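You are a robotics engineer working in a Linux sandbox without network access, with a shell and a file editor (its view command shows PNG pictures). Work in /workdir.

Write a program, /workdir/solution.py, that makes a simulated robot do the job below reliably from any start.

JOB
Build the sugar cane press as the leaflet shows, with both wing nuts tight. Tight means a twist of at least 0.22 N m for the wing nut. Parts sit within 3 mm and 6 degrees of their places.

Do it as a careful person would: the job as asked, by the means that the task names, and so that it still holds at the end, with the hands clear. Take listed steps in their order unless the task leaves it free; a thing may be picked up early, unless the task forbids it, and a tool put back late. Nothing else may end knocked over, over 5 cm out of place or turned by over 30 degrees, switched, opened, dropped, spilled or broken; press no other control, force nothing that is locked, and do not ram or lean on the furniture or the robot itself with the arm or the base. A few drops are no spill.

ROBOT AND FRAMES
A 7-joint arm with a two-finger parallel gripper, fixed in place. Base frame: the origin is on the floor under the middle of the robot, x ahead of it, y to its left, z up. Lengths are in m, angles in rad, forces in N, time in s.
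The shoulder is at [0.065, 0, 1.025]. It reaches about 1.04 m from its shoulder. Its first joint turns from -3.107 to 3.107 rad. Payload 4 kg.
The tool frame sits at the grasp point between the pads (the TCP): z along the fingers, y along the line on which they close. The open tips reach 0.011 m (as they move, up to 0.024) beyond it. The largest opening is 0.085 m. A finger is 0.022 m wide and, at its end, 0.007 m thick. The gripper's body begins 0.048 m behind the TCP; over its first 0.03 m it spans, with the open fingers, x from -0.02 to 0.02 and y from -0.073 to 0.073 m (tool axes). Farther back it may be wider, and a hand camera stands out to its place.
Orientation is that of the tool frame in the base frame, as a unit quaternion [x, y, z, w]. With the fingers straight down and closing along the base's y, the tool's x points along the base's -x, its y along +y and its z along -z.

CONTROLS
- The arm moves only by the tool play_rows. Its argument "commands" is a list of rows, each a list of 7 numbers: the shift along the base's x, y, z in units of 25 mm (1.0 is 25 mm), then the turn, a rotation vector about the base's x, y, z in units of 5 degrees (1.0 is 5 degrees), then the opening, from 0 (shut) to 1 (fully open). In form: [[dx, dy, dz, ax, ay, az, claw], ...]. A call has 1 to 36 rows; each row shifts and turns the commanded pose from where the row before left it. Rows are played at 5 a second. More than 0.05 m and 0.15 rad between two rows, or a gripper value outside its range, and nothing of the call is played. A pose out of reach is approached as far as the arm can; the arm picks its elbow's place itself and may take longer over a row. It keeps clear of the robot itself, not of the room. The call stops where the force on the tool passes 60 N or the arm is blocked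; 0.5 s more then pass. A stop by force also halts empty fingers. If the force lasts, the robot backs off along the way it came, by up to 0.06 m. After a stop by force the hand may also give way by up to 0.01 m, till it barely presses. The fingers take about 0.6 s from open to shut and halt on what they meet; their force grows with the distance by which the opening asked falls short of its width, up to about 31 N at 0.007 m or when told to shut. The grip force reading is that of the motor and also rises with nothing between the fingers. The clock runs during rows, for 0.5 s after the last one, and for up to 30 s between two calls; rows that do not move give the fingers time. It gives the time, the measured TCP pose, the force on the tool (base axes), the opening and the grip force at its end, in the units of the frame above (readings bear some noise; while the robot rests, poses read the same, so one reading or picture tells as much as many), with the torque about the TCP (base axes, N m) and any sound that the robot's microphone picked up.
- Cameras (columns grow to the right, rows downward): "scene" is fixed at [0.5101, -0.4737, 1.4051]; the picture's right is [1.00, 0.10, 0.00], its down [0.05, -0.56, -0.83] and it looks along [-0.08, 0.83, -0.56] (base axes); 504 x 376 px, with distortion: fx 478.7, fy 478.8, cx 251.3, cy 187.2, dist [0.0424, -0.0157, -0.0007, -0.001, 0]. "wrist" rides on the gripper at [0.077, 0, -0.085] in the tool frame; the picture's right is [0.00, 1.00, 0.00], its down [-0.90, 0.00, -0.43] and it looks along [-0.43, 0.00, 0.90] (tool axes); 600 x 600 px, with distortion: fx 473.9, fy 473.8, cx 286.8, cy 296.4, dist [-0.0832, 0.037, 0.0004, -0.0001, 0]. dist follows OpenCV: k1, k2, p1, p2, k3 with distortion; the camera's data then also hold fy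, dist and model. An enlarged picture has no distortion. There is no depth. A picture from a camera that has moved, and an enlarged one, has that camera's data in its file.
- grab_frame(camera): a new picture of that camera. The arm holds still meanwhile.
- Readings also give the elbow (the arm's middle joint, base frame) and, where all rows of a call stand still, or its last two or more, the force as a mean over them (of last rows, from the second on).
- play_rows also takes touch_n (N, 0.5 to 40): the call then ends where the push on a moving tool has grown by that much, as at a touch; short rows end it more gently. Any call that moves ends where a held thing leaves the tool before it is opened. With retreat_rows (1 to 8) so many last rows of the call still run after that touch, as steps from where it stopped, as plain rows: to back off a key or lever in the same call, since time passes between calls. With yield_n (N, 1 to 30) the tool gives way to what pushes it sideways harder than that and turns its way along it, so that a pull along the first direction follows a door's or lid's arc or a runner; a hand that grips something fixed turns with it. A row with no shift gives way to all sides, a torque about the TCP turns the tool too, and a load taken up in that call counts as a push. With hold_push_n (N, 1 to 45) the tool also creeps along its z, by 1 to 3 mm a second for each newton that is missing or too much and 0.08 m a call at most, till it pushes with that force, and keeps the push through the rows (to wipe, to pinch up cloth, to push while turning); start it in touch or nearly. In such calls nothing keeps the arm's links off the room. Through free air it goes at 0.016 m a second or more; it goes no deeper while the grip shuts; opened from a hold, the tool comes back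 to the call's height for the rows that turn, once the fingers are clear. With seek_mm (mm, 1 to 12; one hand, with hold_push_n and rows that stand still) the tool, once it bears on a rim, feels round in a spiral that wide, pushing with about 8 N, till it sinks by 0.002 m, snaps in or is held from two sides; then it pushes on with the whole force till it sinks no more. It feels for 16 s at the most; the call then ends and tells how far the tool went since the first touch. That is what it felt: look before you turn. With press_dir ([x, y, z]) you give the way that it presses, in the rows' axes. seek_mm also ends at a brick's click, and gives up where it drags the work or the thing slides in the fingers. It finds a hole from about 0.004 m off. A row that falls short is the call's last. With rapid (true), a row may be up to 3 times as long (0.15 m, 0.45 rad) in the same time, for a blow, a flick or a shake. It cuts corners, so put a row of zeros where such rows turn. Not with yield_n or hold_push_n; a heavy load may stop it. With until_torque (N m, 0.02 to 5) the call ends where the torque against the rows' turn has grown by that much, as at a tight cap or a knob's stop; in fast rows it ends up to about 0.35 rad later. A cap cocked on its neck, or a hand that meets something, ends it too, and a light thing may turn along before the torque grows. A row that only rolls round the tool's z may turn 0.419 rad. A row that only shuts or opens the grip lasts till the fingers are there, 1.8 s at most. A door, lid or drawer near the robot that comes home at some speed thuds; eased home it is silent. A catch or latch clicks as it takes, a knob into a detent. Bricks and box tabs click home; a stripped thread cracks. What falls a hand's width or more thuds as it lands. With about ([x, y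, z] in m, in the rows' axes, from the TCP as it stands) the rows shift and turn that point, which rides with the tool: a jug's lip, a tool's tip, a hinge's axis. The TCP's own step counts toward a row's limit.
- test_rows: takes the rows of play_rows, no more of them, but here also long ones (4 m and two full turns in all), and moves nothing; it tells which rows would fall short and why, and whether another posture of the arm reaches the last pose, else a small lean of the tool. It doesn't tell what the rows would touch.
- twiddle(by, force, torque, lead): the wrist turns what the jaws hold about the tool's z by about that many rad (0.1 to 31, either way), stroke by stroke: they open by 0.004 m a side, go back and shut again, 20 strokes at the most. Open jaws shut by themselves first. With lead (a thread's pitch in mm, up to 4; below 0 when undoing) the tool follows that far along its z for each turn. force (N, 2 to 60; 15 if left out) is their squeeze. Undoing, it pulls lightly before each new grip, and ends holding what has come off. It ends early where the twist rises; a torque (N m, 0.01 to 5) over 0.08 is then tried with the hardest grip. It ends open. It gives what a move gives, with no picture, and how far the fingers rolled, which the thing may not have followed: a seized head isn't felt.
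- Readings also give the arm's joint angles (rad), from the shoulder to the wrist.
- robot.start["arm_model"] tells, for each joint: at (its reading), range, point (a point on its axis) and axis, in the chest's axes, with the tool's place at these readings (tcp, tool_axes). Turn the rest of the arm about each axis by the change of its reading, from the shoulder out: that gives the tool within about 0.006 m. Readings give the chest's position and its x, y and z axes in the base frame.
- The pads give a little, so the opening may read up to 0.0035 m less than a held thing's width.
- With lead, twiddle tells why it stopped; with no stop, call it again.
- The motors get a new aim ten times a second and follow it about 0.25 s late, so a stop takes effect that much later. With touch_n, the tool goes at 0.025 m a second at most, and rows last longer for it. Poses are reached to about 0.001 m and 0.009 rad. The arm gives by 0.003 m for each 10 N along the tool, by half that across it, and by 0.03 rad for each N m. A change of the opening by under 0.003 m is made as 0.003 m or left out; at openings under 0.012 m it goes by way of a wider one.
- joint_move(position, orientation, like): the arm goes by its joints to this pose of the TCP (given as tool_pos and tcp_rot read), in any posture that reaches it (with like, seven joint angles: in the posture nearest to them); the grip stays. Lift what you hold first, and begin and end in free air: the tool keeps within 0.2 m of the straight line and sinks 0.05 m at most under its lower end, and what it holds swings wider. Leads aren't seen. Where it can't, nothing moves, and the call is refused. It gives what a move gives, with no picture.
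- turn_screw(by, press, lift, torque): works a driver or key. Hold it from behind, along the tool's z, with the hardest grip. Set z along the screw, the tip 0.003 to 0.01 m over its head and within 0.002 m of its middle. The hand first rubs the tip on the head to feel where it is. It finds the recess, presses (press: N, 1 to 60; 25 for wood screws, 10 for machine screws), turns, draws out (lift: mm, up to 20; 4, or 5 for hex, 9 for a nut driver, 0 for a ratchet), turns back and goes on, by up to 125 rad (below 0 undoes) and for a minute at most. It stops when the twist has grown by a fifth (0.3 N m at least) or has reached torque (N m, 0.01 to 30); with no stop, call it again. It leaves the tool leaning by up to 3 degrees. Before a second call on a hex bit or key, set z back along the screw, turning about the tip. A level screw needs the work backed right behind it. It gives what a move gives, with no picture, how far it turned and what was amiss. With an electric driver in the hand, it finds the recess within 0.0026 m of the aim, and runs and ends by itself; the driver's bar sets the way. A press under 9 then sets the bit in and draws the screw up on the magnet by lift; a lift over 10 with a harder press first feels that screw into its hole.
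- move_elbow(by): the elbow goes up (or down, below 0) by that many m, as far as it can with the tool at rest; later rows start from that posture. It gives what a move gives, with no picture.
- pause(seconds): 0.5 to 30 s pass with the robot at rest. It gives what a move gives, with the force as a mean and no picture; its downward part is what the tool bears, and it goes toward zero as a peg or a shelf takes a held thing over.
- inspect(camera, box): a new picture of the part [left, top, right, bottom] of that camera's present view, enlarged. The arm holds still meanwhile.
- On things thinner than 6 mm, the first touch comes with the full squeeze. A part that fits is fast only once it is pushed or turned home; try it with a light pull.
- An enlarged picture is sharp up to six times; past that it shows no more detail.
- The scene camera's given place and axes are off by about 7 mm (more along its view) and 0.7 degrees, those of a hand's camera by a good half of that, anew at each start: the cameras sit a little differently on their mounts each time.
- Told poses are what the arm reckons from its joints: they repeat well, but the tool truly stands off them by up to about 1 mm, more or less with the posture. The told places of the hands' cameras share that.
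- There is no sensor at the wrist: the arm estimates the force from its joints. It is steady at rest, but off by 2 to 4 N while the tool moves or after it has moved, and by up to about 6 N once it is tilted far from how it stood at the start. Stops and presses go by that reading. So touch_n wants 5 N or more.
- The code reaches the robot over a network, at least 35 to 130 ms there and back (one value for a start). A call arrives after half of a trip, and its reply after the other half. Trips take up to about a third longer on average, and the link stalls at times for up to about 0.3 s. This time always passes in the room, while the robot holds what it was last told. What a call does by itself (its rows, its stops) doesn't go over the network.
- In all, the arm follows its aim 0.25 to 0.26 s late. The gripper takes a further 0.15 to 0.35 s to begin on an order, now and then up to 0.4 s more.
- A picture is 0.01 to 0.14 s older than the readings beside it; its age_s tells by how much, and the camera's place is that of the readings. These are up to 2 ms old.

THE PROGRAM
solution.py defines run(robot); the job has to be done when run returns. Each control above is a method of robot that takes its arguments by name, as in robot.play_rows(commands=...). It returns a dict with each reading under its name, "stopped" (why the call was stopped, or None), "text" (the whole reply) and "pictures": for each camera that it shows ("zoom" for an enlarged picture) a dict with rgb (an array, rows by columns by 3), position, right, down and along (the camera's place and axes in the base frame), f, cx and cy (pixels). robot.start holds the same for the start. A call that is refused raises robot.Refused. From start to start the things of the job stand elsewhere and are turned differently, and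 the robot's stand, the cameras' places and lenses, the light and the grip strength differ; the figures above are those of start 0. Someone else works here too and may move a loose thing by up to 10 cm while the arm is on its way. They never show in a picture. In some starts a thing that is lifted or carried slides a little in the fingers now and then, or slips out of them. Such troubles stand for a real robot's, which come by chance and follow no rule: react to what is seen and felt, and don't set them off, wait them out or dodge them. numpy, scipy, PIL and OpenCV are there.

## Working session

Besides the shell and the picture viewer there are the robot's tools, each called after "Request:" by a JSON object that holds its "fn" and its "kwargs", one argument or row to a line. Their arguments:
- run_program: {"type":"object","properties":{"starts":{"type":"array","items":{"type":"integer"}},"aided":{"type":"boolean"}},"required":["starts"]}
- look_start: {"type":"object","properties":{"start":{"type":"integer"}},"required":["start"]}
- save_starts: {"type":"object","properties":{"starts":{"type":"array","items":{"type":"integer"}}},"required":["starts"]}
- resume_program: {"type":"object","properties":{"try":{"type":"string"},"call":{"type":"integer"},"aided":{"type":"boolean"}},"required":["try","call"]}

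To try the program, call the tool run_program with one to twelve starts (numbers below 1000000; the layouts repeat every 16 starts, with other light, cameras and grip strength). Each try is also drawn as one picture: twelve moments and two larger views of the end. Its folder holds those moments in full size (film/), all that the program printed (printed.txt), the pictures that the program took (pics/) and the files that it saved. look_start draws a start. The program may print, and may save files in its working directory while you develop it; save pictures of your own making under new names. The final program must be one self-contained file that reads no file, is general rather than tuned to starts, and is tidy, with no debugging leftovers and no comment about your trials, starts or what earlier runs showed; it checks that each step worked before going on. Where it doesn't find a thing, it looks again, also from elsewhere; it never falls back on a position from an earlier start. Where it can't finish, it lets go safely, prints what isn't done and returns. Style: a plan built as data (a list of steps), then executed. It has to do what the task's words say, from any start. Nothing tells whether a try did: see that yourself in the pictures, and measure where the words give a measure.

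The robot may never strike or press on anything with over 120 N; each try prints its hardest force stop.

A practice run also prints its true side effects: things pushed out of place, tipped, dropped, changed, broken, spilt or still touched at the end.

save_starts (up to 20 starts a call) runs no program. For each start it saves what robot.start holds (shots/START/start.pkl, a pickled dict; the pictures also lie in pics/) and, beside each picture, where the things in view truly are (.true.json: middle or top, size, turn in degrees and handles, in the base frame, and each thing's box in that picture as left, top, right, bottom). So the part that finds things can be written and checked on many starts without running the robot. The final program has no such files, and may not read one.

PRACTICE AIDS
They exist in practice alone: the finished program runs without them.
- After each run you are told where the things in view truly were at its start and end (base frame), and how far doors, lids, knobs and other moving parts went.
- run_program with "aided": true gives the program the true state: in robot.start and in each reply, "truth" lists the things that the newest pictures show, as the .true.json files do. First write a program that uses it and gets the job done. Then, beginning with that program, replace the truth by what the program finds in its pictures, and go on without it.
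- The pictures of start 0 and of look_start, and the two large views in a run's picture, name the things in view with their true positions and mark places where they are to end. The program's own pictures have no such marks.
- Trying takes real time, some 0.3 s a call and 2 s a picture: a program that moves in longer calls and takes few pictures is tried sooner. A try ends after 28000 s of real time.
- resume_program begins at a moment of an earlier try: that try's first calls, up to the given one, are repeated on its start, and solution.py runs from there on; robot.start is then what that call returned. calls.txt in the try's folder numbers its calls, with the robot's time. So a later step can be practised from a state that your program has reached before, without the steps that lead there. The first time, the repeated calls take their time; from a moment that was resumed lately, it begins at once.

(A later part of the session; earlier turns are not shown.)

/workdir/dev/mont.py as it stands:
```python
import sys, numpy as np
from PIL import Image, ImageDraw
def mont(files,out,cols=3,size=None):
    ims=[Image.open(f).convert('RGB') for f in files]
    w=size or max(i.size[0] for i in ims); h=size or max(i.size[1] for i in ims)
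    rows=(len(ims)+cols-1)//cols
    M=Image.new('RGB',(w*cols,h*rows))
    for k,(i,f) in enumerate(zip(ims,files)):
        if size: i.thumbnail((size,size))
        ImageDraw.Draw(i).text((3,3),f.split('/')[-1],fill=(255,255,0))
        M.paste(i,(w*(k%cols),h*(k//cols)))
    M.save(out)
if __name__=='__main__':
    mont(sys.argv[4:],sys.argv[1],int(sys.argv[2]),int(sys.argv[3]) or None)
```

View /workdir/pics/m.png

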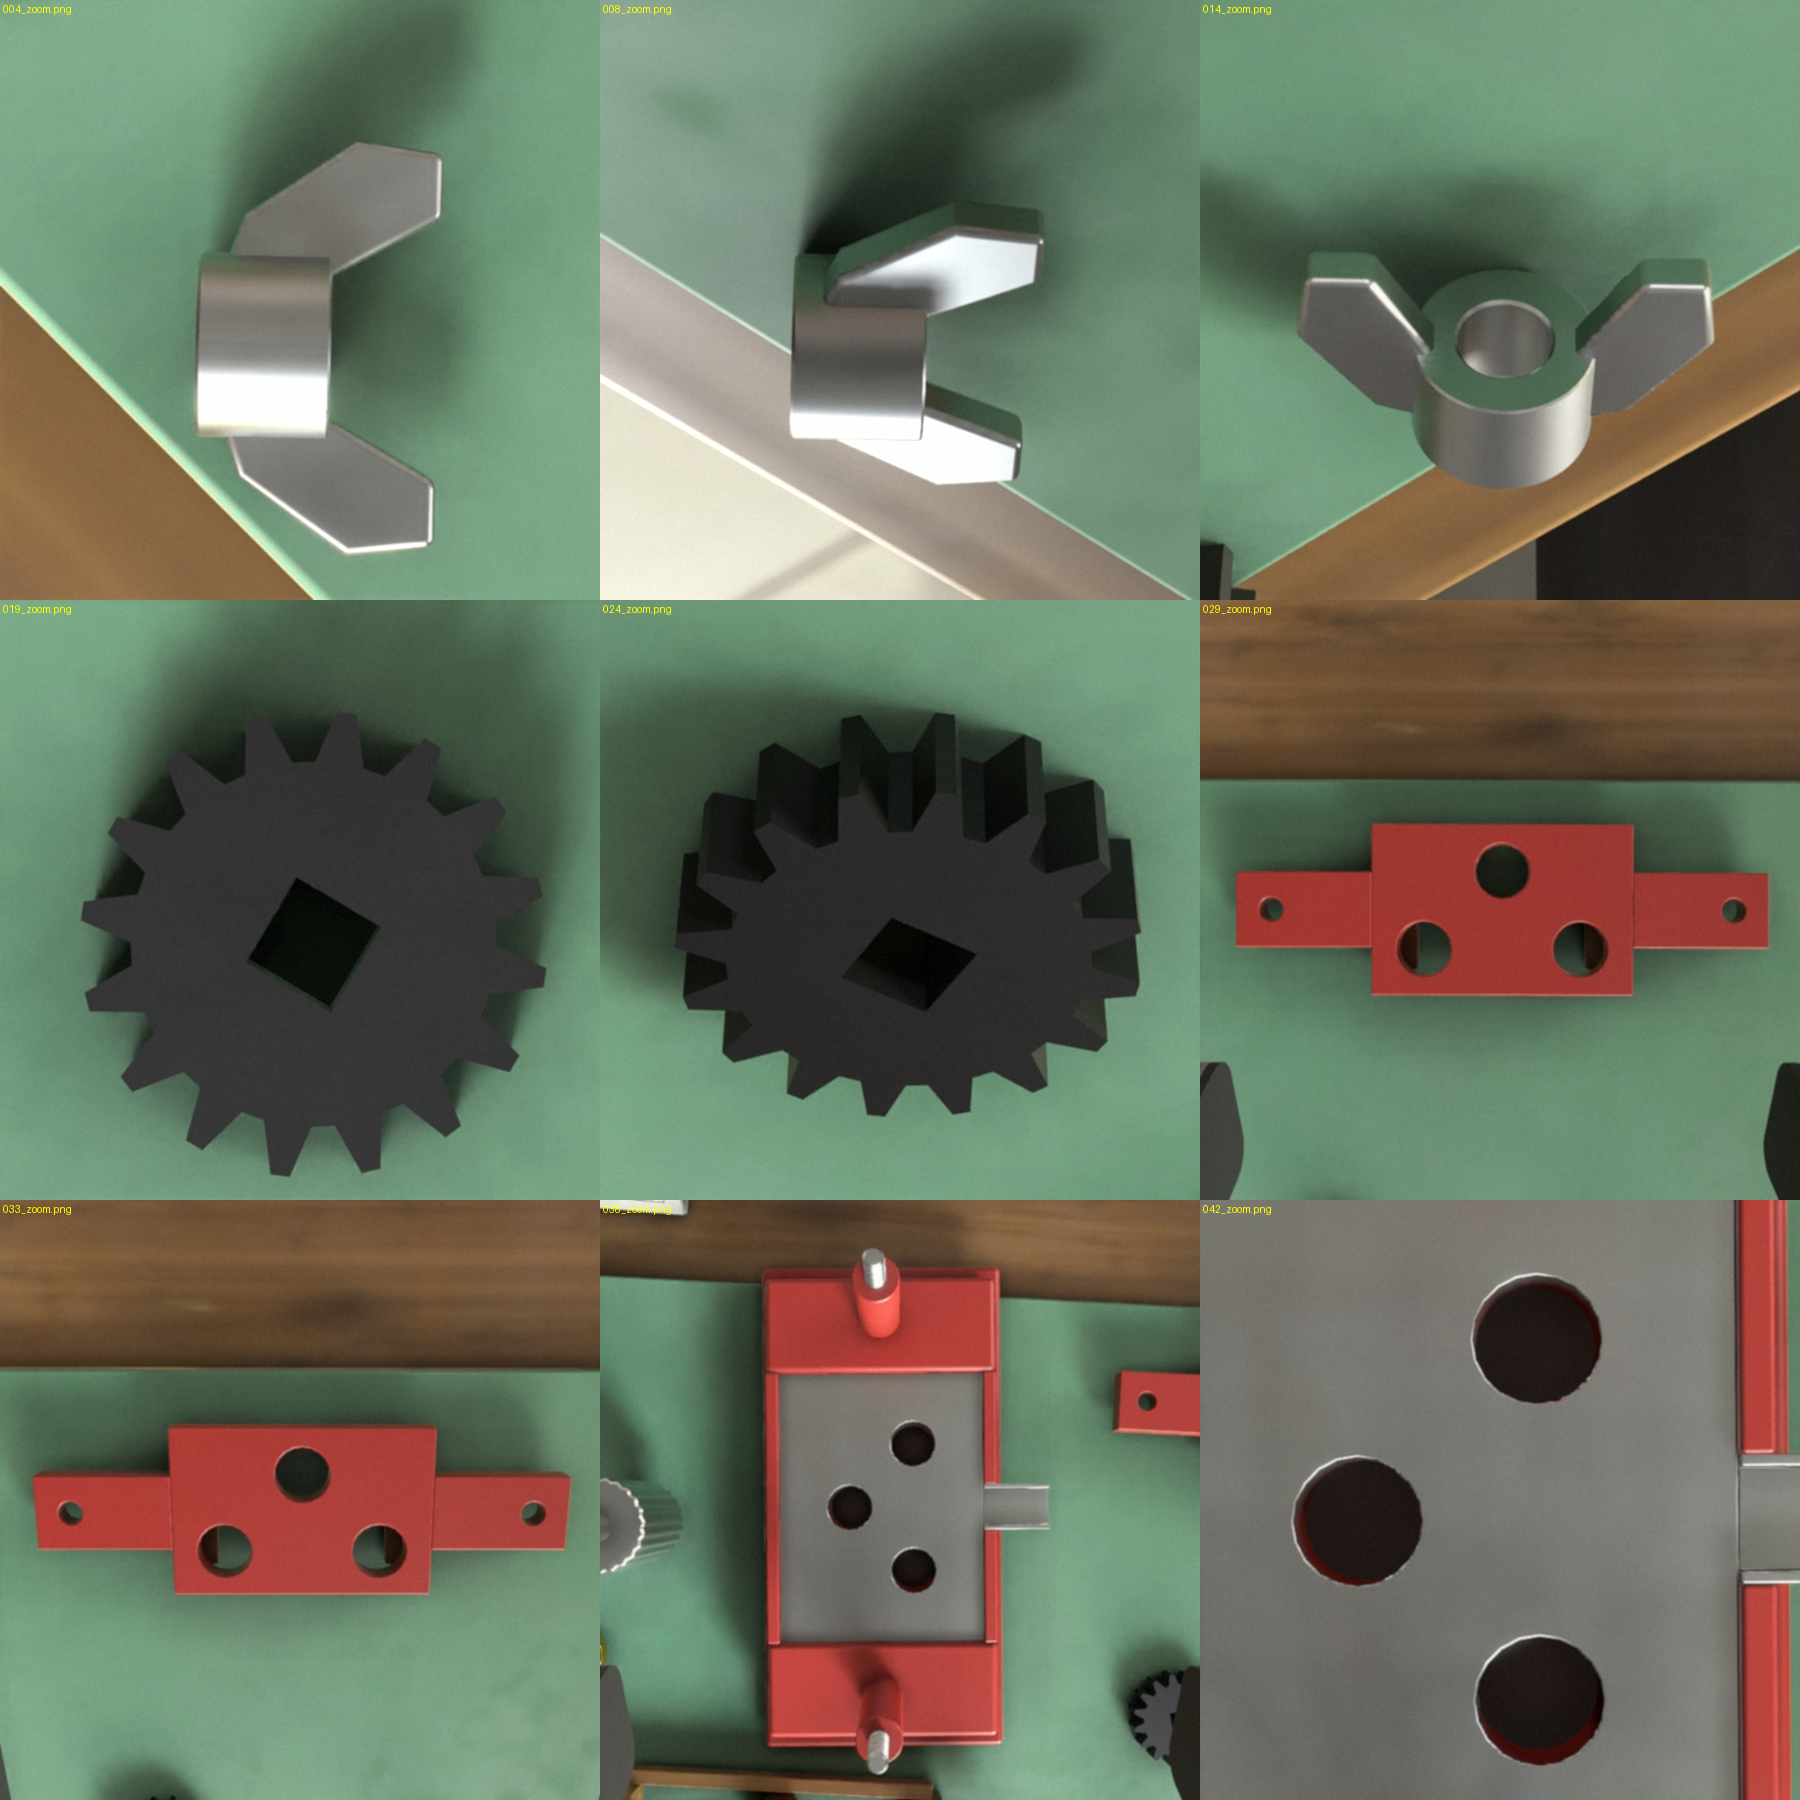

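View /workdir/pics/m2.png

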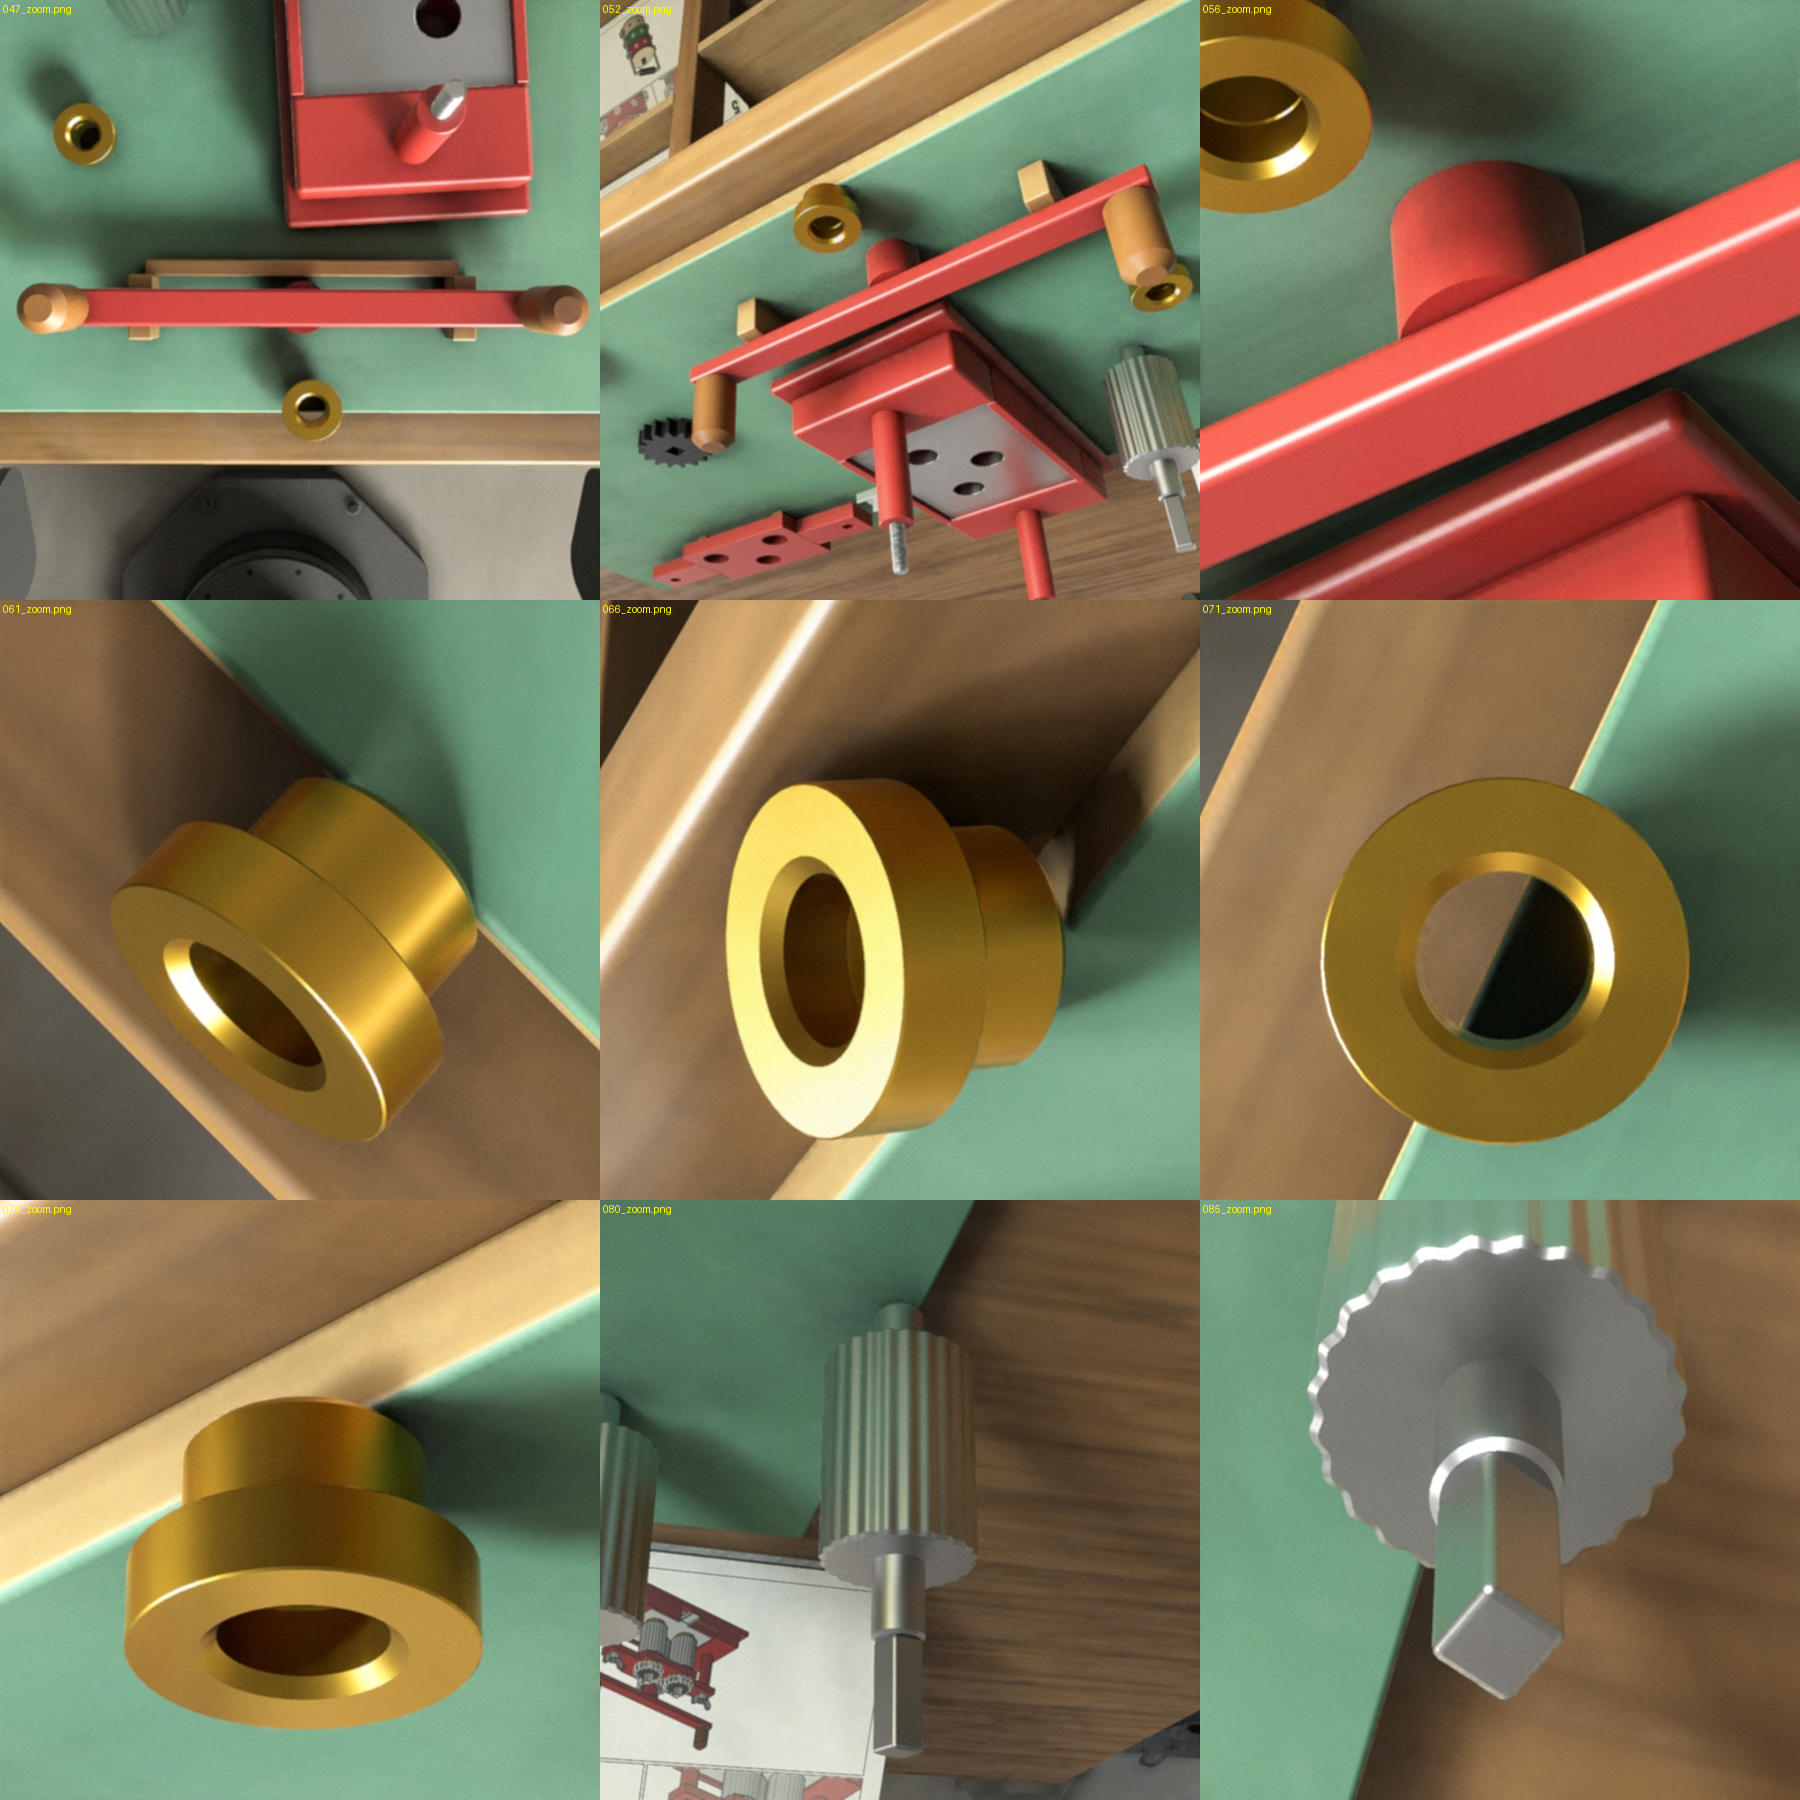

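```bash
cd /workdir; cat > dev/lib1.py <<'E'
import numpy as np, cv2, time, pickle
from scipy.spatial.transform import Rotation as Rot
D=np.radians
def rot(v): return cv2.Rodrigues(np.array(v,float))[0]
def rz(a): return rot([0,0,a])
def ry(a): return rot([0,a,0])
def rx(a): return rot([a,0,0])
def rotvec(R): return Rot.from_matrix(R).as_rotvec()
def pose(t=(0,0,0),R=np.eye(3)):
    T=np.eye(4); T[:3,:3]=R; T[:3,3]=t; return T
inv=np.linalg.inv
DOWN=np.diag([-1.,1,-1])
CAM=pose([0.077,0,-0.085],np.array([[0,1,0],[-0.9032,0,-0.4292],[-0.4292,0,0.9032]]).T)
class Kin:
    def __init__(s,start):
        m=start['arm_model']; s.at=np.array(m['at']); s.lim=np.array(m['range'])
        s.pt=np.array(m['point'])+start['chest position']; s.ax=np.array(m['axis']); s.ax/=np.linalg.norm(s.ax,axis=1)[:,None]
        s.T0=pose(np.array(m['tcp'])+start['chest position'],Rot.from_matrix(np.array(m['tool_axes']).T).as_matrix())
    def fk(s,q):
        R=np.eye(3); t=np.zeros(3); P=[];A=[]
        for i in range(7):
            P.append(R@s.pt[i]+t); A.append(R@s.ax[i])
            Ri=rot(s.ax[i]*(q[i]-s.at[i])); t=t+R@(s.pt[i]-Ri@s.pt[i]); R=R@Ri
        return pose(t,R)@s.T0,np.array(P),np.array(A)
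    def ik(s,T,q):
        q=np.array(q,float); free=[0,1,3,4,5,6]
        for _ in range(40):
            F,P,A=s.fk(q); e=np.r_[T[:3,3]-F[:3,3],0.3*cv2.Rodrigues(T[:3,:3]@F[:3,:3].T)[0].ravel()]
            if np.linalg.norm(e)<1e-3: return (q+np.pi)%(2*np.pi)-np.pi
            J=np.r_[np.cross(A,F[:3,3]-P).T,0.3*A.T][:,free]
            d=J.T@np.linalg.solve(J@J.T+2e-4*np.eye(6),e); q[free]+=d*min(1,0.7/np.abs(d).max())
    def solve(s,T):
        w=T[:3,3]-0.31*T[:3,2]; az=np.arctan2(w[1],w[0]-0.06); out=[]
        for q7 in (0,2,-2):
            q=s.ik(T,[az,0.5,0,1.5,0,1.0,q7])
            if q is None: continue
            q2=q.copy(); q2[[4,6]]=(q2[[4,6]]+2*np.pi)%(2*np.pi)-np.pi; q2[5]*=-1
            out=[x for x in (q,q2) if (x>s.lim[:,0]+0.03).all() and (x<s.lim[:,1]-0.03).all()]
            break
        return sorted(out,key=lambda q:abs(q[4]))
class Arm:
    def __init__(s,robot):
        s.r=robot; s.last=robot.start; s.claw=1.0; s.pics=[]
        s.k=Kin(robot.start) if 'arm_model' in robot.start else None
    @property
    def T(s): return pose(s.last['tool_pos'],Rot.from_quat(s.last['tcp_rot']).as_matrix())
    def rows(s,rows,**k):
        s.last=s.r.play_rows(commands=[[float(x) for x in r] for r in rows],**k); return s.last
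    def go(s,T,claw=None,v=0.04,w=0.13,**k):
        if claw is not None: s.claw=claw
        d=T[:3,3]-s.T[:3,3]; rv=rotvec(T[:3,:3]@s.T[:3,:3].T)
        n=int(max(1,np.ceil(np.linalg.norm(d)/v),np.ceil(np.linalg.norm(rv)/w)))
        row=list(d/n/0.025)+list(rv/n/np.radians(5))+[s.claw]
        while n>0:
            m=min(n,36); s.rows([row]*m,**k); n-=m
            if s.last['stopped']: print('STOP',s.last['stopped']); break
        return s.last
    def jump(s,T):
        qs=s.k.solve(T)
        if not qs: print('no ik'); return False
        try: s.last=s.r.joint_move(position=T[:3,3].tolist(),orientation=Rot.from_matrix(T[:3,:3]).as_quat().tolist(),like=qs[0].tolist())
        except s.r.Refused as e: print('refused',e); return False
        s.q=qs[0]; return True
    def zoom(s,P,half,tag=None):
        c=(inv(s.T@CAM)@np.r_[P,1])[:3]; x=c[:2]/c[2]; r2=x@x; uv=x*(1-0.0832*r2+0.037*r2*r2)*473.9+[286.8,296.4]
        h=min(300,max(47,473.9*half/c[2])); u,v=np.clip(uv,h,600-h)
        z=s.r.inspect(camera='wrist',box=[u-h,v-h,u+h,v+h])['pictures']['zoom']
        z=dict(z,tag=tag,T=s.T,gap=s.last['finger_gap']); s.pics.append(z); return z
    def save(s,name='pics.pkl'): pickle.dump(s.pics,open(name,'wb'))
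def view_pose(P,dist,yaw,pitch):
    R=rz(yaw)@ry(-(pitch-D(25.4)))@DOWN
    c=np.array(P)-dist*(R@CAM[:3,2])
    return pose(c-R@CAM[:3,3],R)
E
cat dev/lib1.py > solution.py; cat >> solution.py <<'E'
def run(robot):
    a=Arm(robot); t0=time.time()
    def see(tag,P,half,yaw,pitch,dist):
        T=view_pose(P,dist,D(yaw),D(pitch)); U=T.copy(); U[2,3]=max(U[2,3],1.0)
        if not a.k.solve(T): print('skip',tag,yaw,pitch); return
        V=a.T; V[2,3]=max(V[2,3],1.0)
        if V[2,3]>a.T[2,3]+0.001: a.go(V)
        if not a.jump(U): return
        if U[2,3]>T[2,3]+0.001: a.go(T)
        for h in np.atleast_1d(half): a.zoom(P,h,tag)
    for yaw,pitch in ((-20,25),(-90,25),(-150,15),(130,25),(70,30),(-60,55),(0,55)): see('base',[0.524,0.402,0.81],[0.15,0.06],yaw,pitch,0.32)
    print(a.last['text'],a.q,time.time()-t0)
    for yaw,pitch in ((-20,25),(-150,10),(90,25),(-30,55)): see('plate',[0.718,0.293,0.77],0.115,yaw,pitch,0.3)
    for yaw,pitch in ((-20,25),(-150,5),(100,45),(-60,55)): see('gear',[0.557,0.222,0.76],0.032,yaw,pitch,0.26)
    for yaw,pitch in ((-90,0),(-20,45),(100,45),(-120,50),(170,30)): see('nut',[0.535,0.097,0.76],0.028,yaw,pitch,0.26)
    for yaw,pitch in ((-135,0),(-20,55),(10,60),(100,45),(-60,50)): see('bar',[0.364,0.322,0.787],0.14,yaw,pitch,0.33)
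    for yaw,pitch in ((-90,0),(-20,55),(120,55),(-120,45)): see('bush',[0.189,0.421,0.762],0.025,yaw,pitch,0.26)
    for yaw,pitch in ((-20,20),(20,60),(130,60),(180,45)): see('roller',[0.144,0.701,0.82],0.075,yaw,pitch,0.3)
    for yaw,pitch in ((-90,0),(0,50),(130,50)): see('rack',[0.29,0.52,0.76],0.1,yaw,pitch,0.3)
    print(time.time()-t0)
    T=pose([0.55,0.15,0.95],rz(D(-90))@DOWN); a.jump(T); print(a.last['text'])
    for g in (1,0.6,0.3,0):
        a.go(a.T,claw=g); print(a.last['finger_gap'],a.last['grip_force'],a.last['tool_pos'])
        a.zoom((a.T@[0,0,0,1])[:3],0.06,'fingers')
    sc=robot.start['pictures']['scene']
    for yaw in (-90,-180):
        a.jump(pose([0.55,0.15,0.95],rz(D(yaw))@DOWN)); a.go(a.T,claw=1 if yaw==-180 else 0)
        c=np.array([0.55,0.15,1.05])-sc['position']; u=sc['cx']+sc['f']*(c@sc['right'])/(c@sc['along']); v=sc['cy']+sc['f']*(c@sc['down'])/(c@sc['along'])
        a.pics.append(dict(robot.inspect(camera='scene',box=[u-130,max(0,v-100),u+130,v+100])['pictures']['zoom'],tag='hand',T=a.T))
    for d in ([1,0,0],[0.3,0,0],[-0.3,0,0],[-0.3,0,0],[0,0.1,0],[0,0.1,0],[0,-2,0],[0,0,-5],[0,0,0],[0,0,0],[0,0,-20],[20,0,0],[0,0,0]):
        p=a.T[:3,3]; a.rows([list(np.array(d)/25)+[0,0,0,1]]); print(d,np.round((a.T[:3,3]-p)*1000,2),a.last['tcp_rot'],a.last['ft_force'],a.last['time_s'])
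    a.save(); print(time.time()-t0)
E
```

```text
(no output)
```

Request:
{"fn": "run_program", "kwargs": {
  "starts": [0]
}}

```text
start 0: the program ran to its end; ended at 255 s after 143 calls; force stops 0; side effects: none; picture: runs/006_start0/film.png
truly, at the start (base frame, m): red press base middle [0.524, 0.402, 0.817], turned 48.0 degrees; brass bush middle [0.332, 0.282, 0.762], turned 78.0 degrees; brass bush middle [0.189, 0.421, 0.762], turned -93.0 degrees; fluted roller middle [0.42, 0.485, 0.816], turned -53.0 degrees; iron gear middle [0.622, 0.109, 0.758], turned -36.0 degrees; brass bush middle [0.133, 0.46, 0.753], turned -37.0 degrees; brass bush middle [0.348, 0.458, 0.762], turned 68.0 degrees; fluted roller middle [0.144, 0.701, 0.816], turned 113.0 degrees; iron gear middle [0.479, 0.148, 0.758], turned -176.0 degrees; brass bush middle [0.344, 0.689, 0.762], turned -135.0 degrees; brass bush middle [0.325, 0.638, 0.762], turned -142.0 degrees; fluted roller middle [0.254, 0.696, 0.816], turned -87.0 degrees; iron gear middle [0.557, 0.222, 0.758], turned 59.0 degrees; red top plate middle [0.718, 0.293, 0.766], turned -45.0 degrees; turning bar middle [0.364, 0.322, 0.787], turned -45.0 degrees; wing nut middle [0.535, 0.097, 0.76], turned 89.0 degrees
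truly, at the end (base frame, m): red press base middle [0.524, 0.402, 0.817], turned 48.0 degrees; brass bush middle [0.332, 0.282, 0.762], turned 78.0 degrees; brass bush middle [0.189, 0.421, 0.762], turned -93.0 degrees; fluted roller middle [0.42, 0.485, 0.816], turned -53.0 degrees; iron gear middle [0.622, 0.109, 0.758], turned -36.0 degrees; brass bush middle [0.133, 0.46, 0.753], turned -37.0 degrees; brass bush middle [0.348, 0.458, 0.762], turned 68.0 degrees; fluted roller middle [0.144, 0.701, 0.816], turned 113.0 degrees; iron gear middle [0.479, 0.148, 0.758], turned -176.0 degrees; brass bush middle [0.344, 0.689, 0.762], turned -135.0 degrees; brass bush middle [0.325, 0.638, 0.762], turned -142.0 degrees; fluted roller middle [0.254, 0.696, 0.816], turned -87.0 degrees; iron gear middle [0.557, 0.222, 0.758], turned 59.0 degrees; red top plate middle [0.718, 0.293, 0.766], turned -45.0 degrees; turning bar middle [0.364, 0.322, 0.787], turned -45.0 degrees; wing nut middle [0.535, 0.097, 0.76], turned 89.0 degrees
skip base -60 55
time_s: 33.4
tool_pos: [0.3707, 0.4025, 0.9579]
tcp_rot: [-0.001, 0.967, 0.003, 0.256]
ft_force: [-0.3, 1.9, 0.7]
ft_torque: [-0.44, -0.03, 0.13]
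finger_gap: 0.0852
grip_force: 0.1
joint angles: [1.199, 0.424, 0.007, 1.761, 0.648, 0.855, 1.545]
elbow: [0.128, 0.16, 1.4081]
joints allow a turn about the tool's z of: [3.316, -1.745]
chest position: [0.0001, -0.0001, 1.0248]
chest axes: [[1.0, 0.0, 0.0], [0.0, 1.0, 0.0], [0.0, 0.0, 1.0]] [1.1937486  0.37484579 0.         1.68269705 0.5921523  0.96748148
 1.63356214] 16.67789101600647
no ik
skip plate 90 25
refused it found no way there; nothing moved
skip roller -20 20
skip roller 180 45
96.93810272216797
time_s: 230.8
tool_pos: [0.5504, 0.1499, 0.9497]
tcp_rot: [0.707, 0.707, -0.001, -0.001]
ft_force: [0.7, -0.6, 0.1]
ft_torque: [0.15, -0.01, 0.25]
finger_gap: 0.0852
grip_force: 0.0
joint angles: [0.278, 0.562, -0.026, 1.407, 0.014, 1.176, 1.267]
elbow: [0.277, 0.0559, 1.381]
chest position: [0.0001, -0.0001, 1.0248]
chest axes: [[1.0, 0.0, 0.0], [0.0, 1.0, 0.0], [0.0, 0.0, 1.0]]
0.0852 0.0 [0.5504, 0.1499, 0.9497]
0.0512 0.0 [0.5504, 0.15, 0.9497]
0.0252 0.1 [0.5504, 0.15, 0.9497]
0.0 23.2 [0.5504, 0.15, 0.9497]
[1, 0, 0] [ 1.   0.1 -0.1] [1.0, -0.001, -0.001, -0.002] [0.0, -0.7, 1.2] 245.3
[0.3, 0, 0] [0.  0.  0.1] [1.0, -0.001, -0.001, -0.002] [0.2, -0.6, 0.9] 246.1
[-0.3, 0, 0] [0.  0.  0.1] [1.0, -0.001, -0.001, -0.002] [0.0, -0.4, 1.2] 246.9
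[-0.3, 0, 0] [ 0.   0.  -0.1] [1.0, -0.001, -0.001, -0.002] [0.1, -0.7, 0.9] 247.7
[0, 0.1, 0] [0. 0. 0.] [1.0, -0.001, -0.001, -0.002] [-0.1, -0.4, 0.8] 248.4
[0, 0.1, 0] [0. 0. 0.] [1.0, -0.001, -0.001, -0.002] [0.2, -0.6, 1.0] 249.2
[0, -2, 0] [ 0.2 -2.   0.1] [1.0, -0.001, -0.001, -0.002] [-0.7, -0.5, 0.9] 250.0
[0, 0, -5] [-0.7  0.  -4.9] [1.0, -0.001, -0.001, -0.002] [-0.3, -0.8, 0.8] 250.8
[0, 0, 0] [-0.1  0.   0.3] [1.0, -0.001, 0.0, -0.002] [-0.1, -0.8, 0.7] 251.6
[0, 0, 0] [0. 0. 0.] [1.0, -0.001, -0.001, -0.002] [-0.1, -0.8, 0.8] 252.3
[0, 0, -20] [  0.    0.2 -19.8] [1.0, -0.001, -0.001, -0.002] [-0.5, -0.3, 2.0] 253.2
[20, 0, 0] [20.  -0.2 -1.3] [1.0, -0.001, -0.002, -0.001] [-0.9, -0.7, 0.9] 254.0
[0, 0, 0] [0.  0.1 0.5] [1.0, -0.001, -0.001, -0.002] [-0.7, -0.4, 0.9] 254.8
112.42938184738159
```

```bash
cd /workdir; f=(runs/006_start0/pics/*zoom.png); echo ${#f[@]}; python3 dev/mont.py pics/m.png 3 0 ${f[@]: -6}; cat runs/006_start0/calls.txt | head -30
```

```text
42
1 2.7 s joint_move
2 2.8 s inspect
3 2.9 s inspect
4 7.1 s joint_move
5 7.2 s inspect
6 7.3 s inspect
7 10.9 s joint_move
8 11.0 s inspect
9 11.1 s inspect
10 15.5 s joint_move
11 15.6 s inspect
12 15.7 s inspect
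13 19.5 s joint_move
14 19.6 s inspect
15 19.7 s inspect
16 32.4 s joint_move
17 33.4 s play_rows
18 33.5 s inspect
19 33.5 s inspect
20 34.5 s play_rows
21 35.3 s play_rows
22 40.5 s joint_move
23 41.3 s play_rows
24 41.4 s inspect
25 42.2 s play_rows
26 47.5 s joint_move
27 48.6 s play_rows
28 48.7 s inspect
29 49.9 s play_rows
30 52.6 s joint_move
```

View /workdir/pics/m.png

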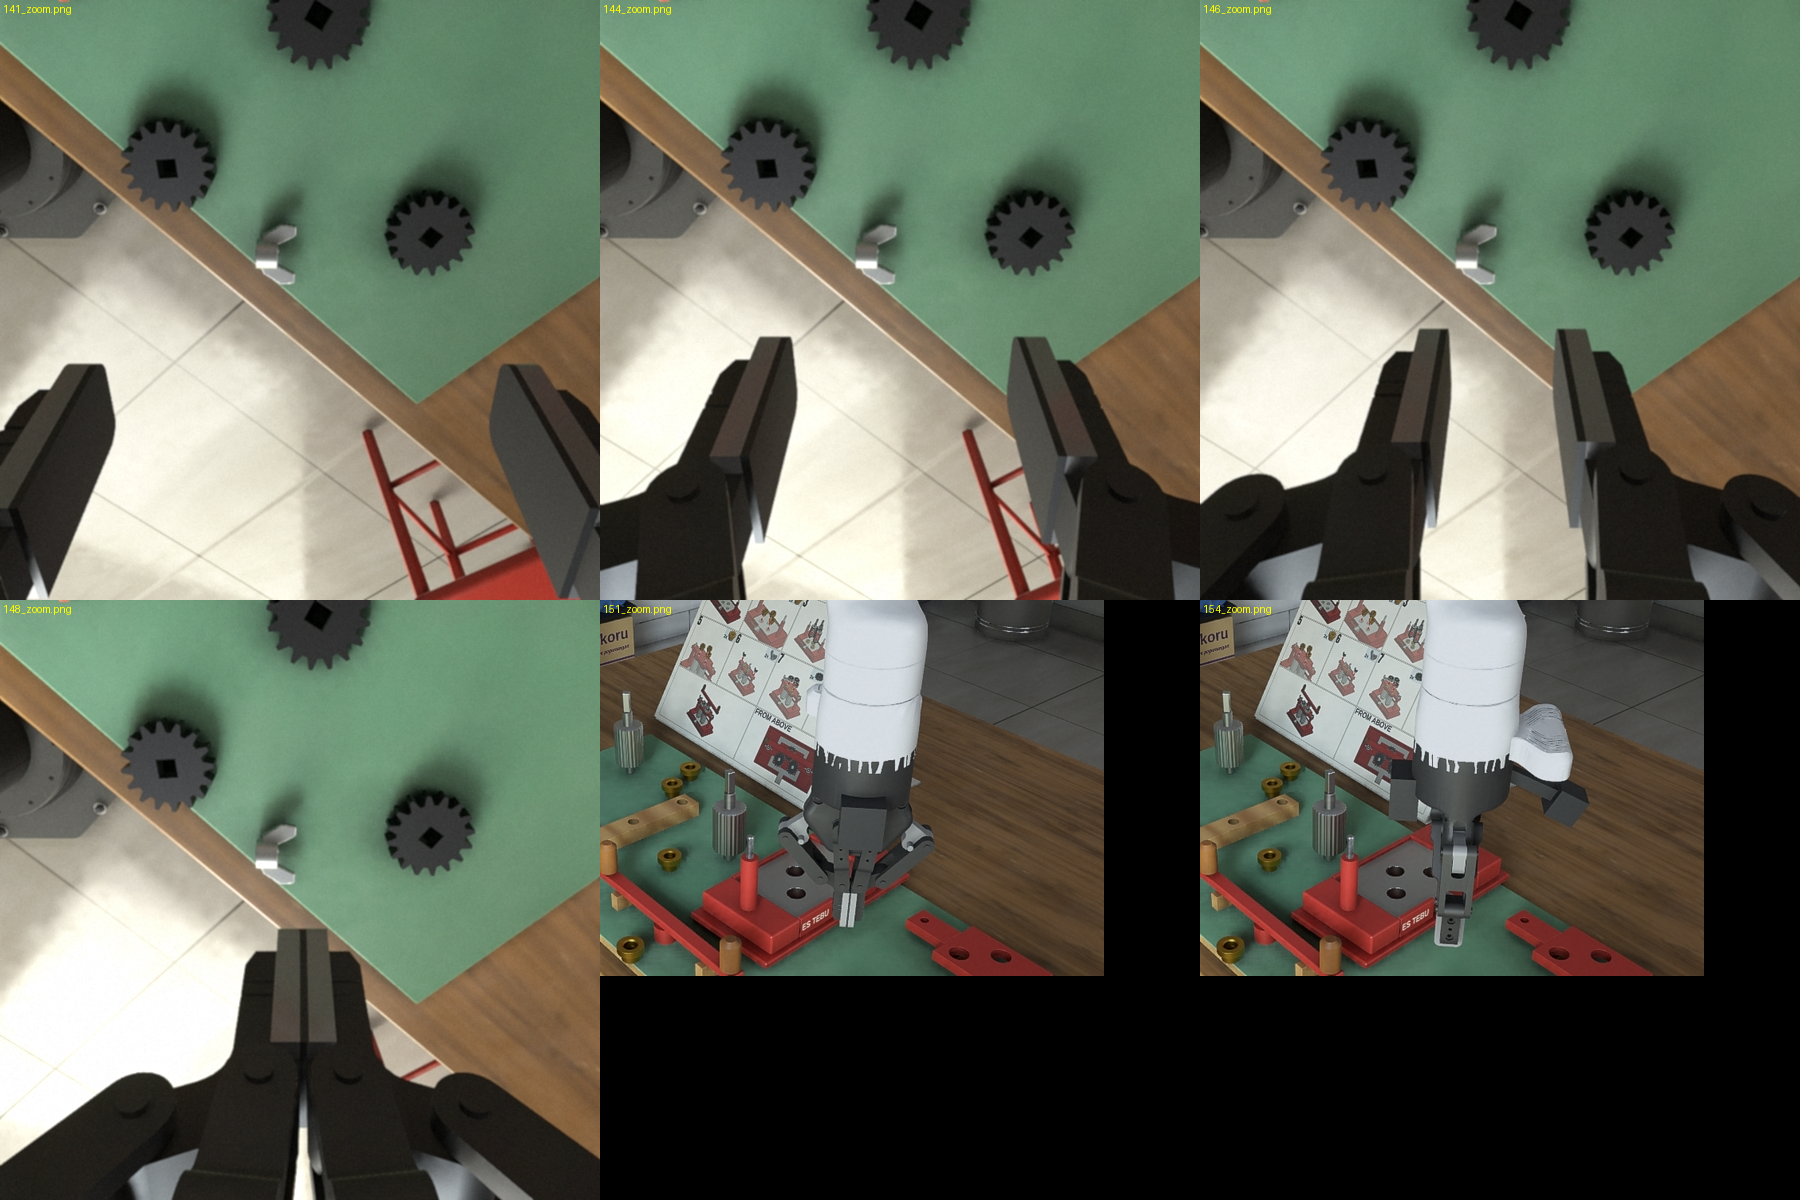

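```bash
cd /workdir; cat dev/lib1.py > solution.py; cat >> solution.py <<'E'
def run(robot):
    a=Arm(robot); t0=time.time()
    sc=robot.start['pictures']['scene']
    P=np.array([0.5,0.0,1.0])
    d=P+[0,0,0.08]-sc['position']; d/=np.linalg.norm(d)
    def shot(T,z,h,tag):
        c=(T@[0,0,z,1])[:3]-sc['position']; u=sc['cx']+sc['f']*(c@sc['right'])/(c@sc['along']); v=sc['cy']+sc['f']*(c@sc['down'])/(c@sc['along'])
        a.pics.append(dict(robot.inspect(camera='scene',box=[u-h*1.33,max(0,v-h),u+h*1.33,v+h])['pictures']['zoom'],tag=tag,T=a.T,gap=a.last['finger_gap']))
    z=np.array([0,0,-1.])-d*(d@[0,0,-1.]); z/=np.linalg.norm(z)
    T=pose(P,np.array([np.cross(d,z),d,z]).T); print(a.jump(T)); shot(T,-0.08,110,'side'); a.go(T,claw=0.3); shot(T,-0.03,65,'side')
    T=T@pose(R=rz(D(90))); print(a.jump(T))
    for g in (1,0.8,0.55,0.35,0.15): a.go(T,claw=g); shot(T,-0.04,75,'front'); print(a.last['finger_gap'])
    shot(T,-0.1,110,'front')
    a.go(pose([0.5,0.1,1.0],rz(D(-90))@DOWN),claw=1)
    a.jump(pose([0.55,0.15,0.95],rz(D(-90))@DOWN))
    p0=a.T[:3,3]
    def t(ds):
        p=a.T[:3,3]; a.rows([list(np.array(d)/25)+[0,0,0,1] for d in ds]); print(ds,np.round((a.T[:3,3]-p)*1000,2),np.round((a.T[:3,3]-p0)*1000,2))
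    for i in range(5): t([[0.2,0,0]])
    for i in range(3): t([[-0.4,0,0]])
    for i in range(3): t([[0,0.4,0]])
    for i in range(3): t([[0,-0.2,0]])
    t([[0,0.6,0]]);t([[0,-0.6,0]]);t([[0.6,0,0]]);t([[-0.6,0,0]])
    Z=[0,0,0]
    for i in range(2): t([[0,0,3],[0.2,0,-3],Z,Z])
    for i in range(2): t([[0,0,3],[-0.2,0,-3],Z,Z])
    for i in range(2): t([[0,0,-5],Z,Z,Z,Z])
    for i in range(2): t([[0,0,-1]]*5)
    t([[0,0,20]]); t([Z]); t([Z]); t([Z]*10)
    for i in range(2): t([[0,0,-2]]*10+[Z]*3)
    t([[0,0,40]]+[Z]*10)
    for i in range(8): t([[0,0,-2]])
    for i in range(4): t([[0.3,0,0]]+[Z]*10)
    a.save(); print(time.time()-t0)
E
```

```text
(no output)
```

Request:
{"fn": "run_program", "kwargs": {
  "starts": [0]
}}

```text
start 0: the program ran to its end; ended at 79 s after 63 calls; force stops 0; side effects: none; picture: runs/007_start0/film.png
truly, at the start (base frame, m): red press base middle [0.524, 0.402, 0.817], turned 48.0 degrees; brass bush middle [0.332, 0.282, 0.762], turned 78.0 degrees; brass bush middle [0.189, 0.421, 0.762], turned -93.0 degrees; fluted roller middle [0.42, 0.485, 0.816], turned -53.0 degrees; iron gear middle [0.622, 0.109, 0.758], turned -36.0 degrees; brass bush middle [0.133, 0.46, 0.753], turned -37.0 degrees; brass bush middle [0.348, 0.458, 0.762], turned 68.0 degrees; fluted roller middle [0.144, 0.701, 0.816], turned 113.0 degrees; iron gear middle [0.479, 0.148, 0.758], turned -176.0 degrees; brass bush middle [0.344, 0.689, 0.762], turned -135.0 degrees; brass bush middle [0.325, 0.638, 0.762], turned -142.0 degrees; fluted roller middle [0.254, 0.696, 0.816], turned -87.0 degrees; iron gear middle [0.557, 0.222, 0.758], turned 59.0 degrees; red top plate middle [0.718, 0.293, 0.766],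 turned -45.0 degrees; turning bar middle [0.364, 0.322, 0.787], turned -45.0 degrees; wing nut middle [0.535, 0.097, 0.76], turned 89.0 degrees
truly, at the end (base frame, m): red press base middle [0.524, 0.402, 0.817], turned 48.0 degrees; brass bush middle [0.332, 0.282, 0.762], turned 78.0 degrees; brass bush middle [0.189, 0.421, 0.762], turned -93.0 degrees; fluted roller middle [0.42, 0.485, 0.816], turned -53.0 degrees; iron gear middle [0.622, 0.109, 0.758], turned -36.0 degrees; brass bush middle [0.133, 0.46, 0.753], turned -37.0 degrees; brass bush middle [0.348, 0.458, 0.762], turned 68.0 degrees; fluted roller middle [0.144, 0.701, 0.816], turned 113.0 degrees; iron gear middle [0.479, 0.148, 0.758], turned -176.0 degrees; brass bush middle [0.344, 0.689, 0.762], turned -135.0 degrees; brass bush middle [0.325, 0.638, 0.762], turned -142.0 degrees; fluted roller middle [0.254, 0.696, 0.816], turned -87.0 degrees; iron gear middle [0.557, 0.222, 0.758], turned 59.0 degrees; red top plate middle [0.718, 0.293, 0.766], turned -45.0 degrees; turning bar middle [0.364, 0.322, 0.787], turned -45.0 degrees; wing nut middle [0.535, 0.097, 0.76], turned 89.0 degrees
.1] [-0.5  0.   0.4]
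[[0, 0, 3], [0.2, 0, -3], [0, 0, 0], [0, 0, 0]] [ 0.3  0.3 -0.2] [-0.2  0.3  0.2]
[[0, 0, 3], [-0.2, 0, -3], [0, 0, 0], [0, 0, 0]] [-0.2 -0.1  0.2] [-0.4  0.2  0.4]
[[0, 0, 3], [-0.2, 0, -3], [0, 0, 0], [0, 0, 0]] [-0.3  0.   0.3] [-0.7  0.2  0.7]
[[0, 0, -5], [0, 0, 0], [0, 0, 0], [0, 0, 0], [0, 0, 0]] [-0.4  0.  -5. ] [-1.1  0.2 -4.3]
[[0, 0, -5], [0, 0, 0], [0, 0, 0], [0, 0, 0], [0, 0, 0]] [ 0.  -0.1 -4.8] [-1.1  0.1 -9.1]
[[0, 0, -1], [0, 0, -1], [0, 0, -1], [0, 0, -1], [0, 0, -1]] [ 0.3  0.1 -6. ] [ -0.8   0.2 -15.1]
[[0, 0, -1], [0, 0, -1], [0, 0, -1], [0, 0, -1], [0, 0, -1]] [ 0.1 -0.3 -3.9] [ -0.7  -0.1 -19. ]
[[0, 0, 20]] [-0.7 -0.2 19.6] [-1.4 -0.3  0.6]
[[0, 0, 0]] [ 0.1  0.1 -0.4] [-1.3 -0.2  0.2]
[[0, 0, 0]] [0. 0. 0.] [-1.3 -0.2  0.2]
[[0, 0, 0], [0, 0, 0], [0, 0, 0], [0, 0, 0], [0, 0, 0], [0, 0, 0], [0, 0, 0], [0, 0, 0], [0, 0, 0], [0, 0, 0]] [0. 0. 0.] [-1.3 -0.2  0.2]
[[0, 0, -2], [0, 0, -2], [0, 0, -2], [0, 0, -2], [0, 0, -2], [0, 0, -2], [0, 0, -2], [0, 0, -2], [0, 0, -2], [0, 0, -2], [0, 0, 0], [0, 0, 0], [0, 0, 0]] [  0.4   0.9 -19.3] [ -0.9   0.7 -19.1]
[[0, 0, -2], [0, 0, -2], [0, 0, -2], [0, 0, -2], [0, 0, -2], [0, 0, -2], [0, 0, -2], [0, 0, -2], [0, 0, -2], [0, 0, -2], [0, 0, 0], [0, 0, 0], [0, 0, 0]] [ -0.1   0.1 -20.5] [ -1.    0.8 -39.6]
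[[0, 0, 40], [0, 0, 0], [0, 0, 0], [0, 0, 0], [0, 0, 0], [0, 0, 0], [0, 0, 0], [0, 0, 0], [0, 0, 0], [0, 0, 0], [0, 0, 0]] [-0.2 -0.3 40.4] [-1.2  0.5  0.8]
[[0, 0, -2]] [ 0.2  0.1 -2.4] [-1.   0.6 -1.6]
[[0, 0, -2]] [-0.1  0.1 -2.1] [-1.1  0.7 -3.7]
[[0, 0, -2]] [ 0.  -0.1 -2.1] [-1.1  0.6 -5.8]
[[0, 0, -2]] [ 0.   0.  -2.3] [-1.1  0.6 -8.1]
[[0, 0, -2]] [-0.1 -0.3 -1.9] [ -1.2   0.3 -10. ]
[[0, 0, -2]] [ 0.   0.2 -2.1] [ -1.2   0.5 -12.1]
[[0, 0, -2]] [ 0.2  0.  -1.4] [ -1.    0.5 -13.5]
[[0, 0, -2]] [ 0.2  0.  -2. ] [ -0.8   0.5 -15.5]
[[0.3, 0, 0], [0, 0, 0], [0, 0, 0], [0, 0, 0], [0, 0, 0], [0, 0, 0], [0, 0, 0], [0, 0, 0], [0, 0, 0], [0, 0, 0], [0, 0, 0]] [-0.1  0.   0.2] [ -0.9   0.5 -15.3]
[[0.3, 0, 0], [0, 0, 0], [0, 0, 0], [0, 0, 0], [0, 0, 0], [0, 0, 0], [0, 0, 0], [0, 0, 0], [0, 0, 0], [0, 0, 0], [0, 0, 0]] [0. 0. 0.] [ -0.9   0.5 -15.3]
[[0.3, 0, 0], [0, 0, 0], [0, 0, 0], [0, 0, 0], [0, 0, 0], [0, 0, 0], [0, 0, 0], [0, 0, 0], [0, 0, 0], [0, 0, 0], [0, 0, 0]] [1.  0.1 0. ] [  0.1   0.6 -15.3]
[[0.3, 0, 0], [0, 0, 0], [0, 0, 0], [0, 0, 0], [0, 0, 0], [0, 0, 0], [0, 0, 0], [0, 0, 0], [0, 0, 0], [0, 0, 0], [0, 0, 0]] [0. 0. 0.] [  0.1   0.6 -15.3]
31.253106117248535
```

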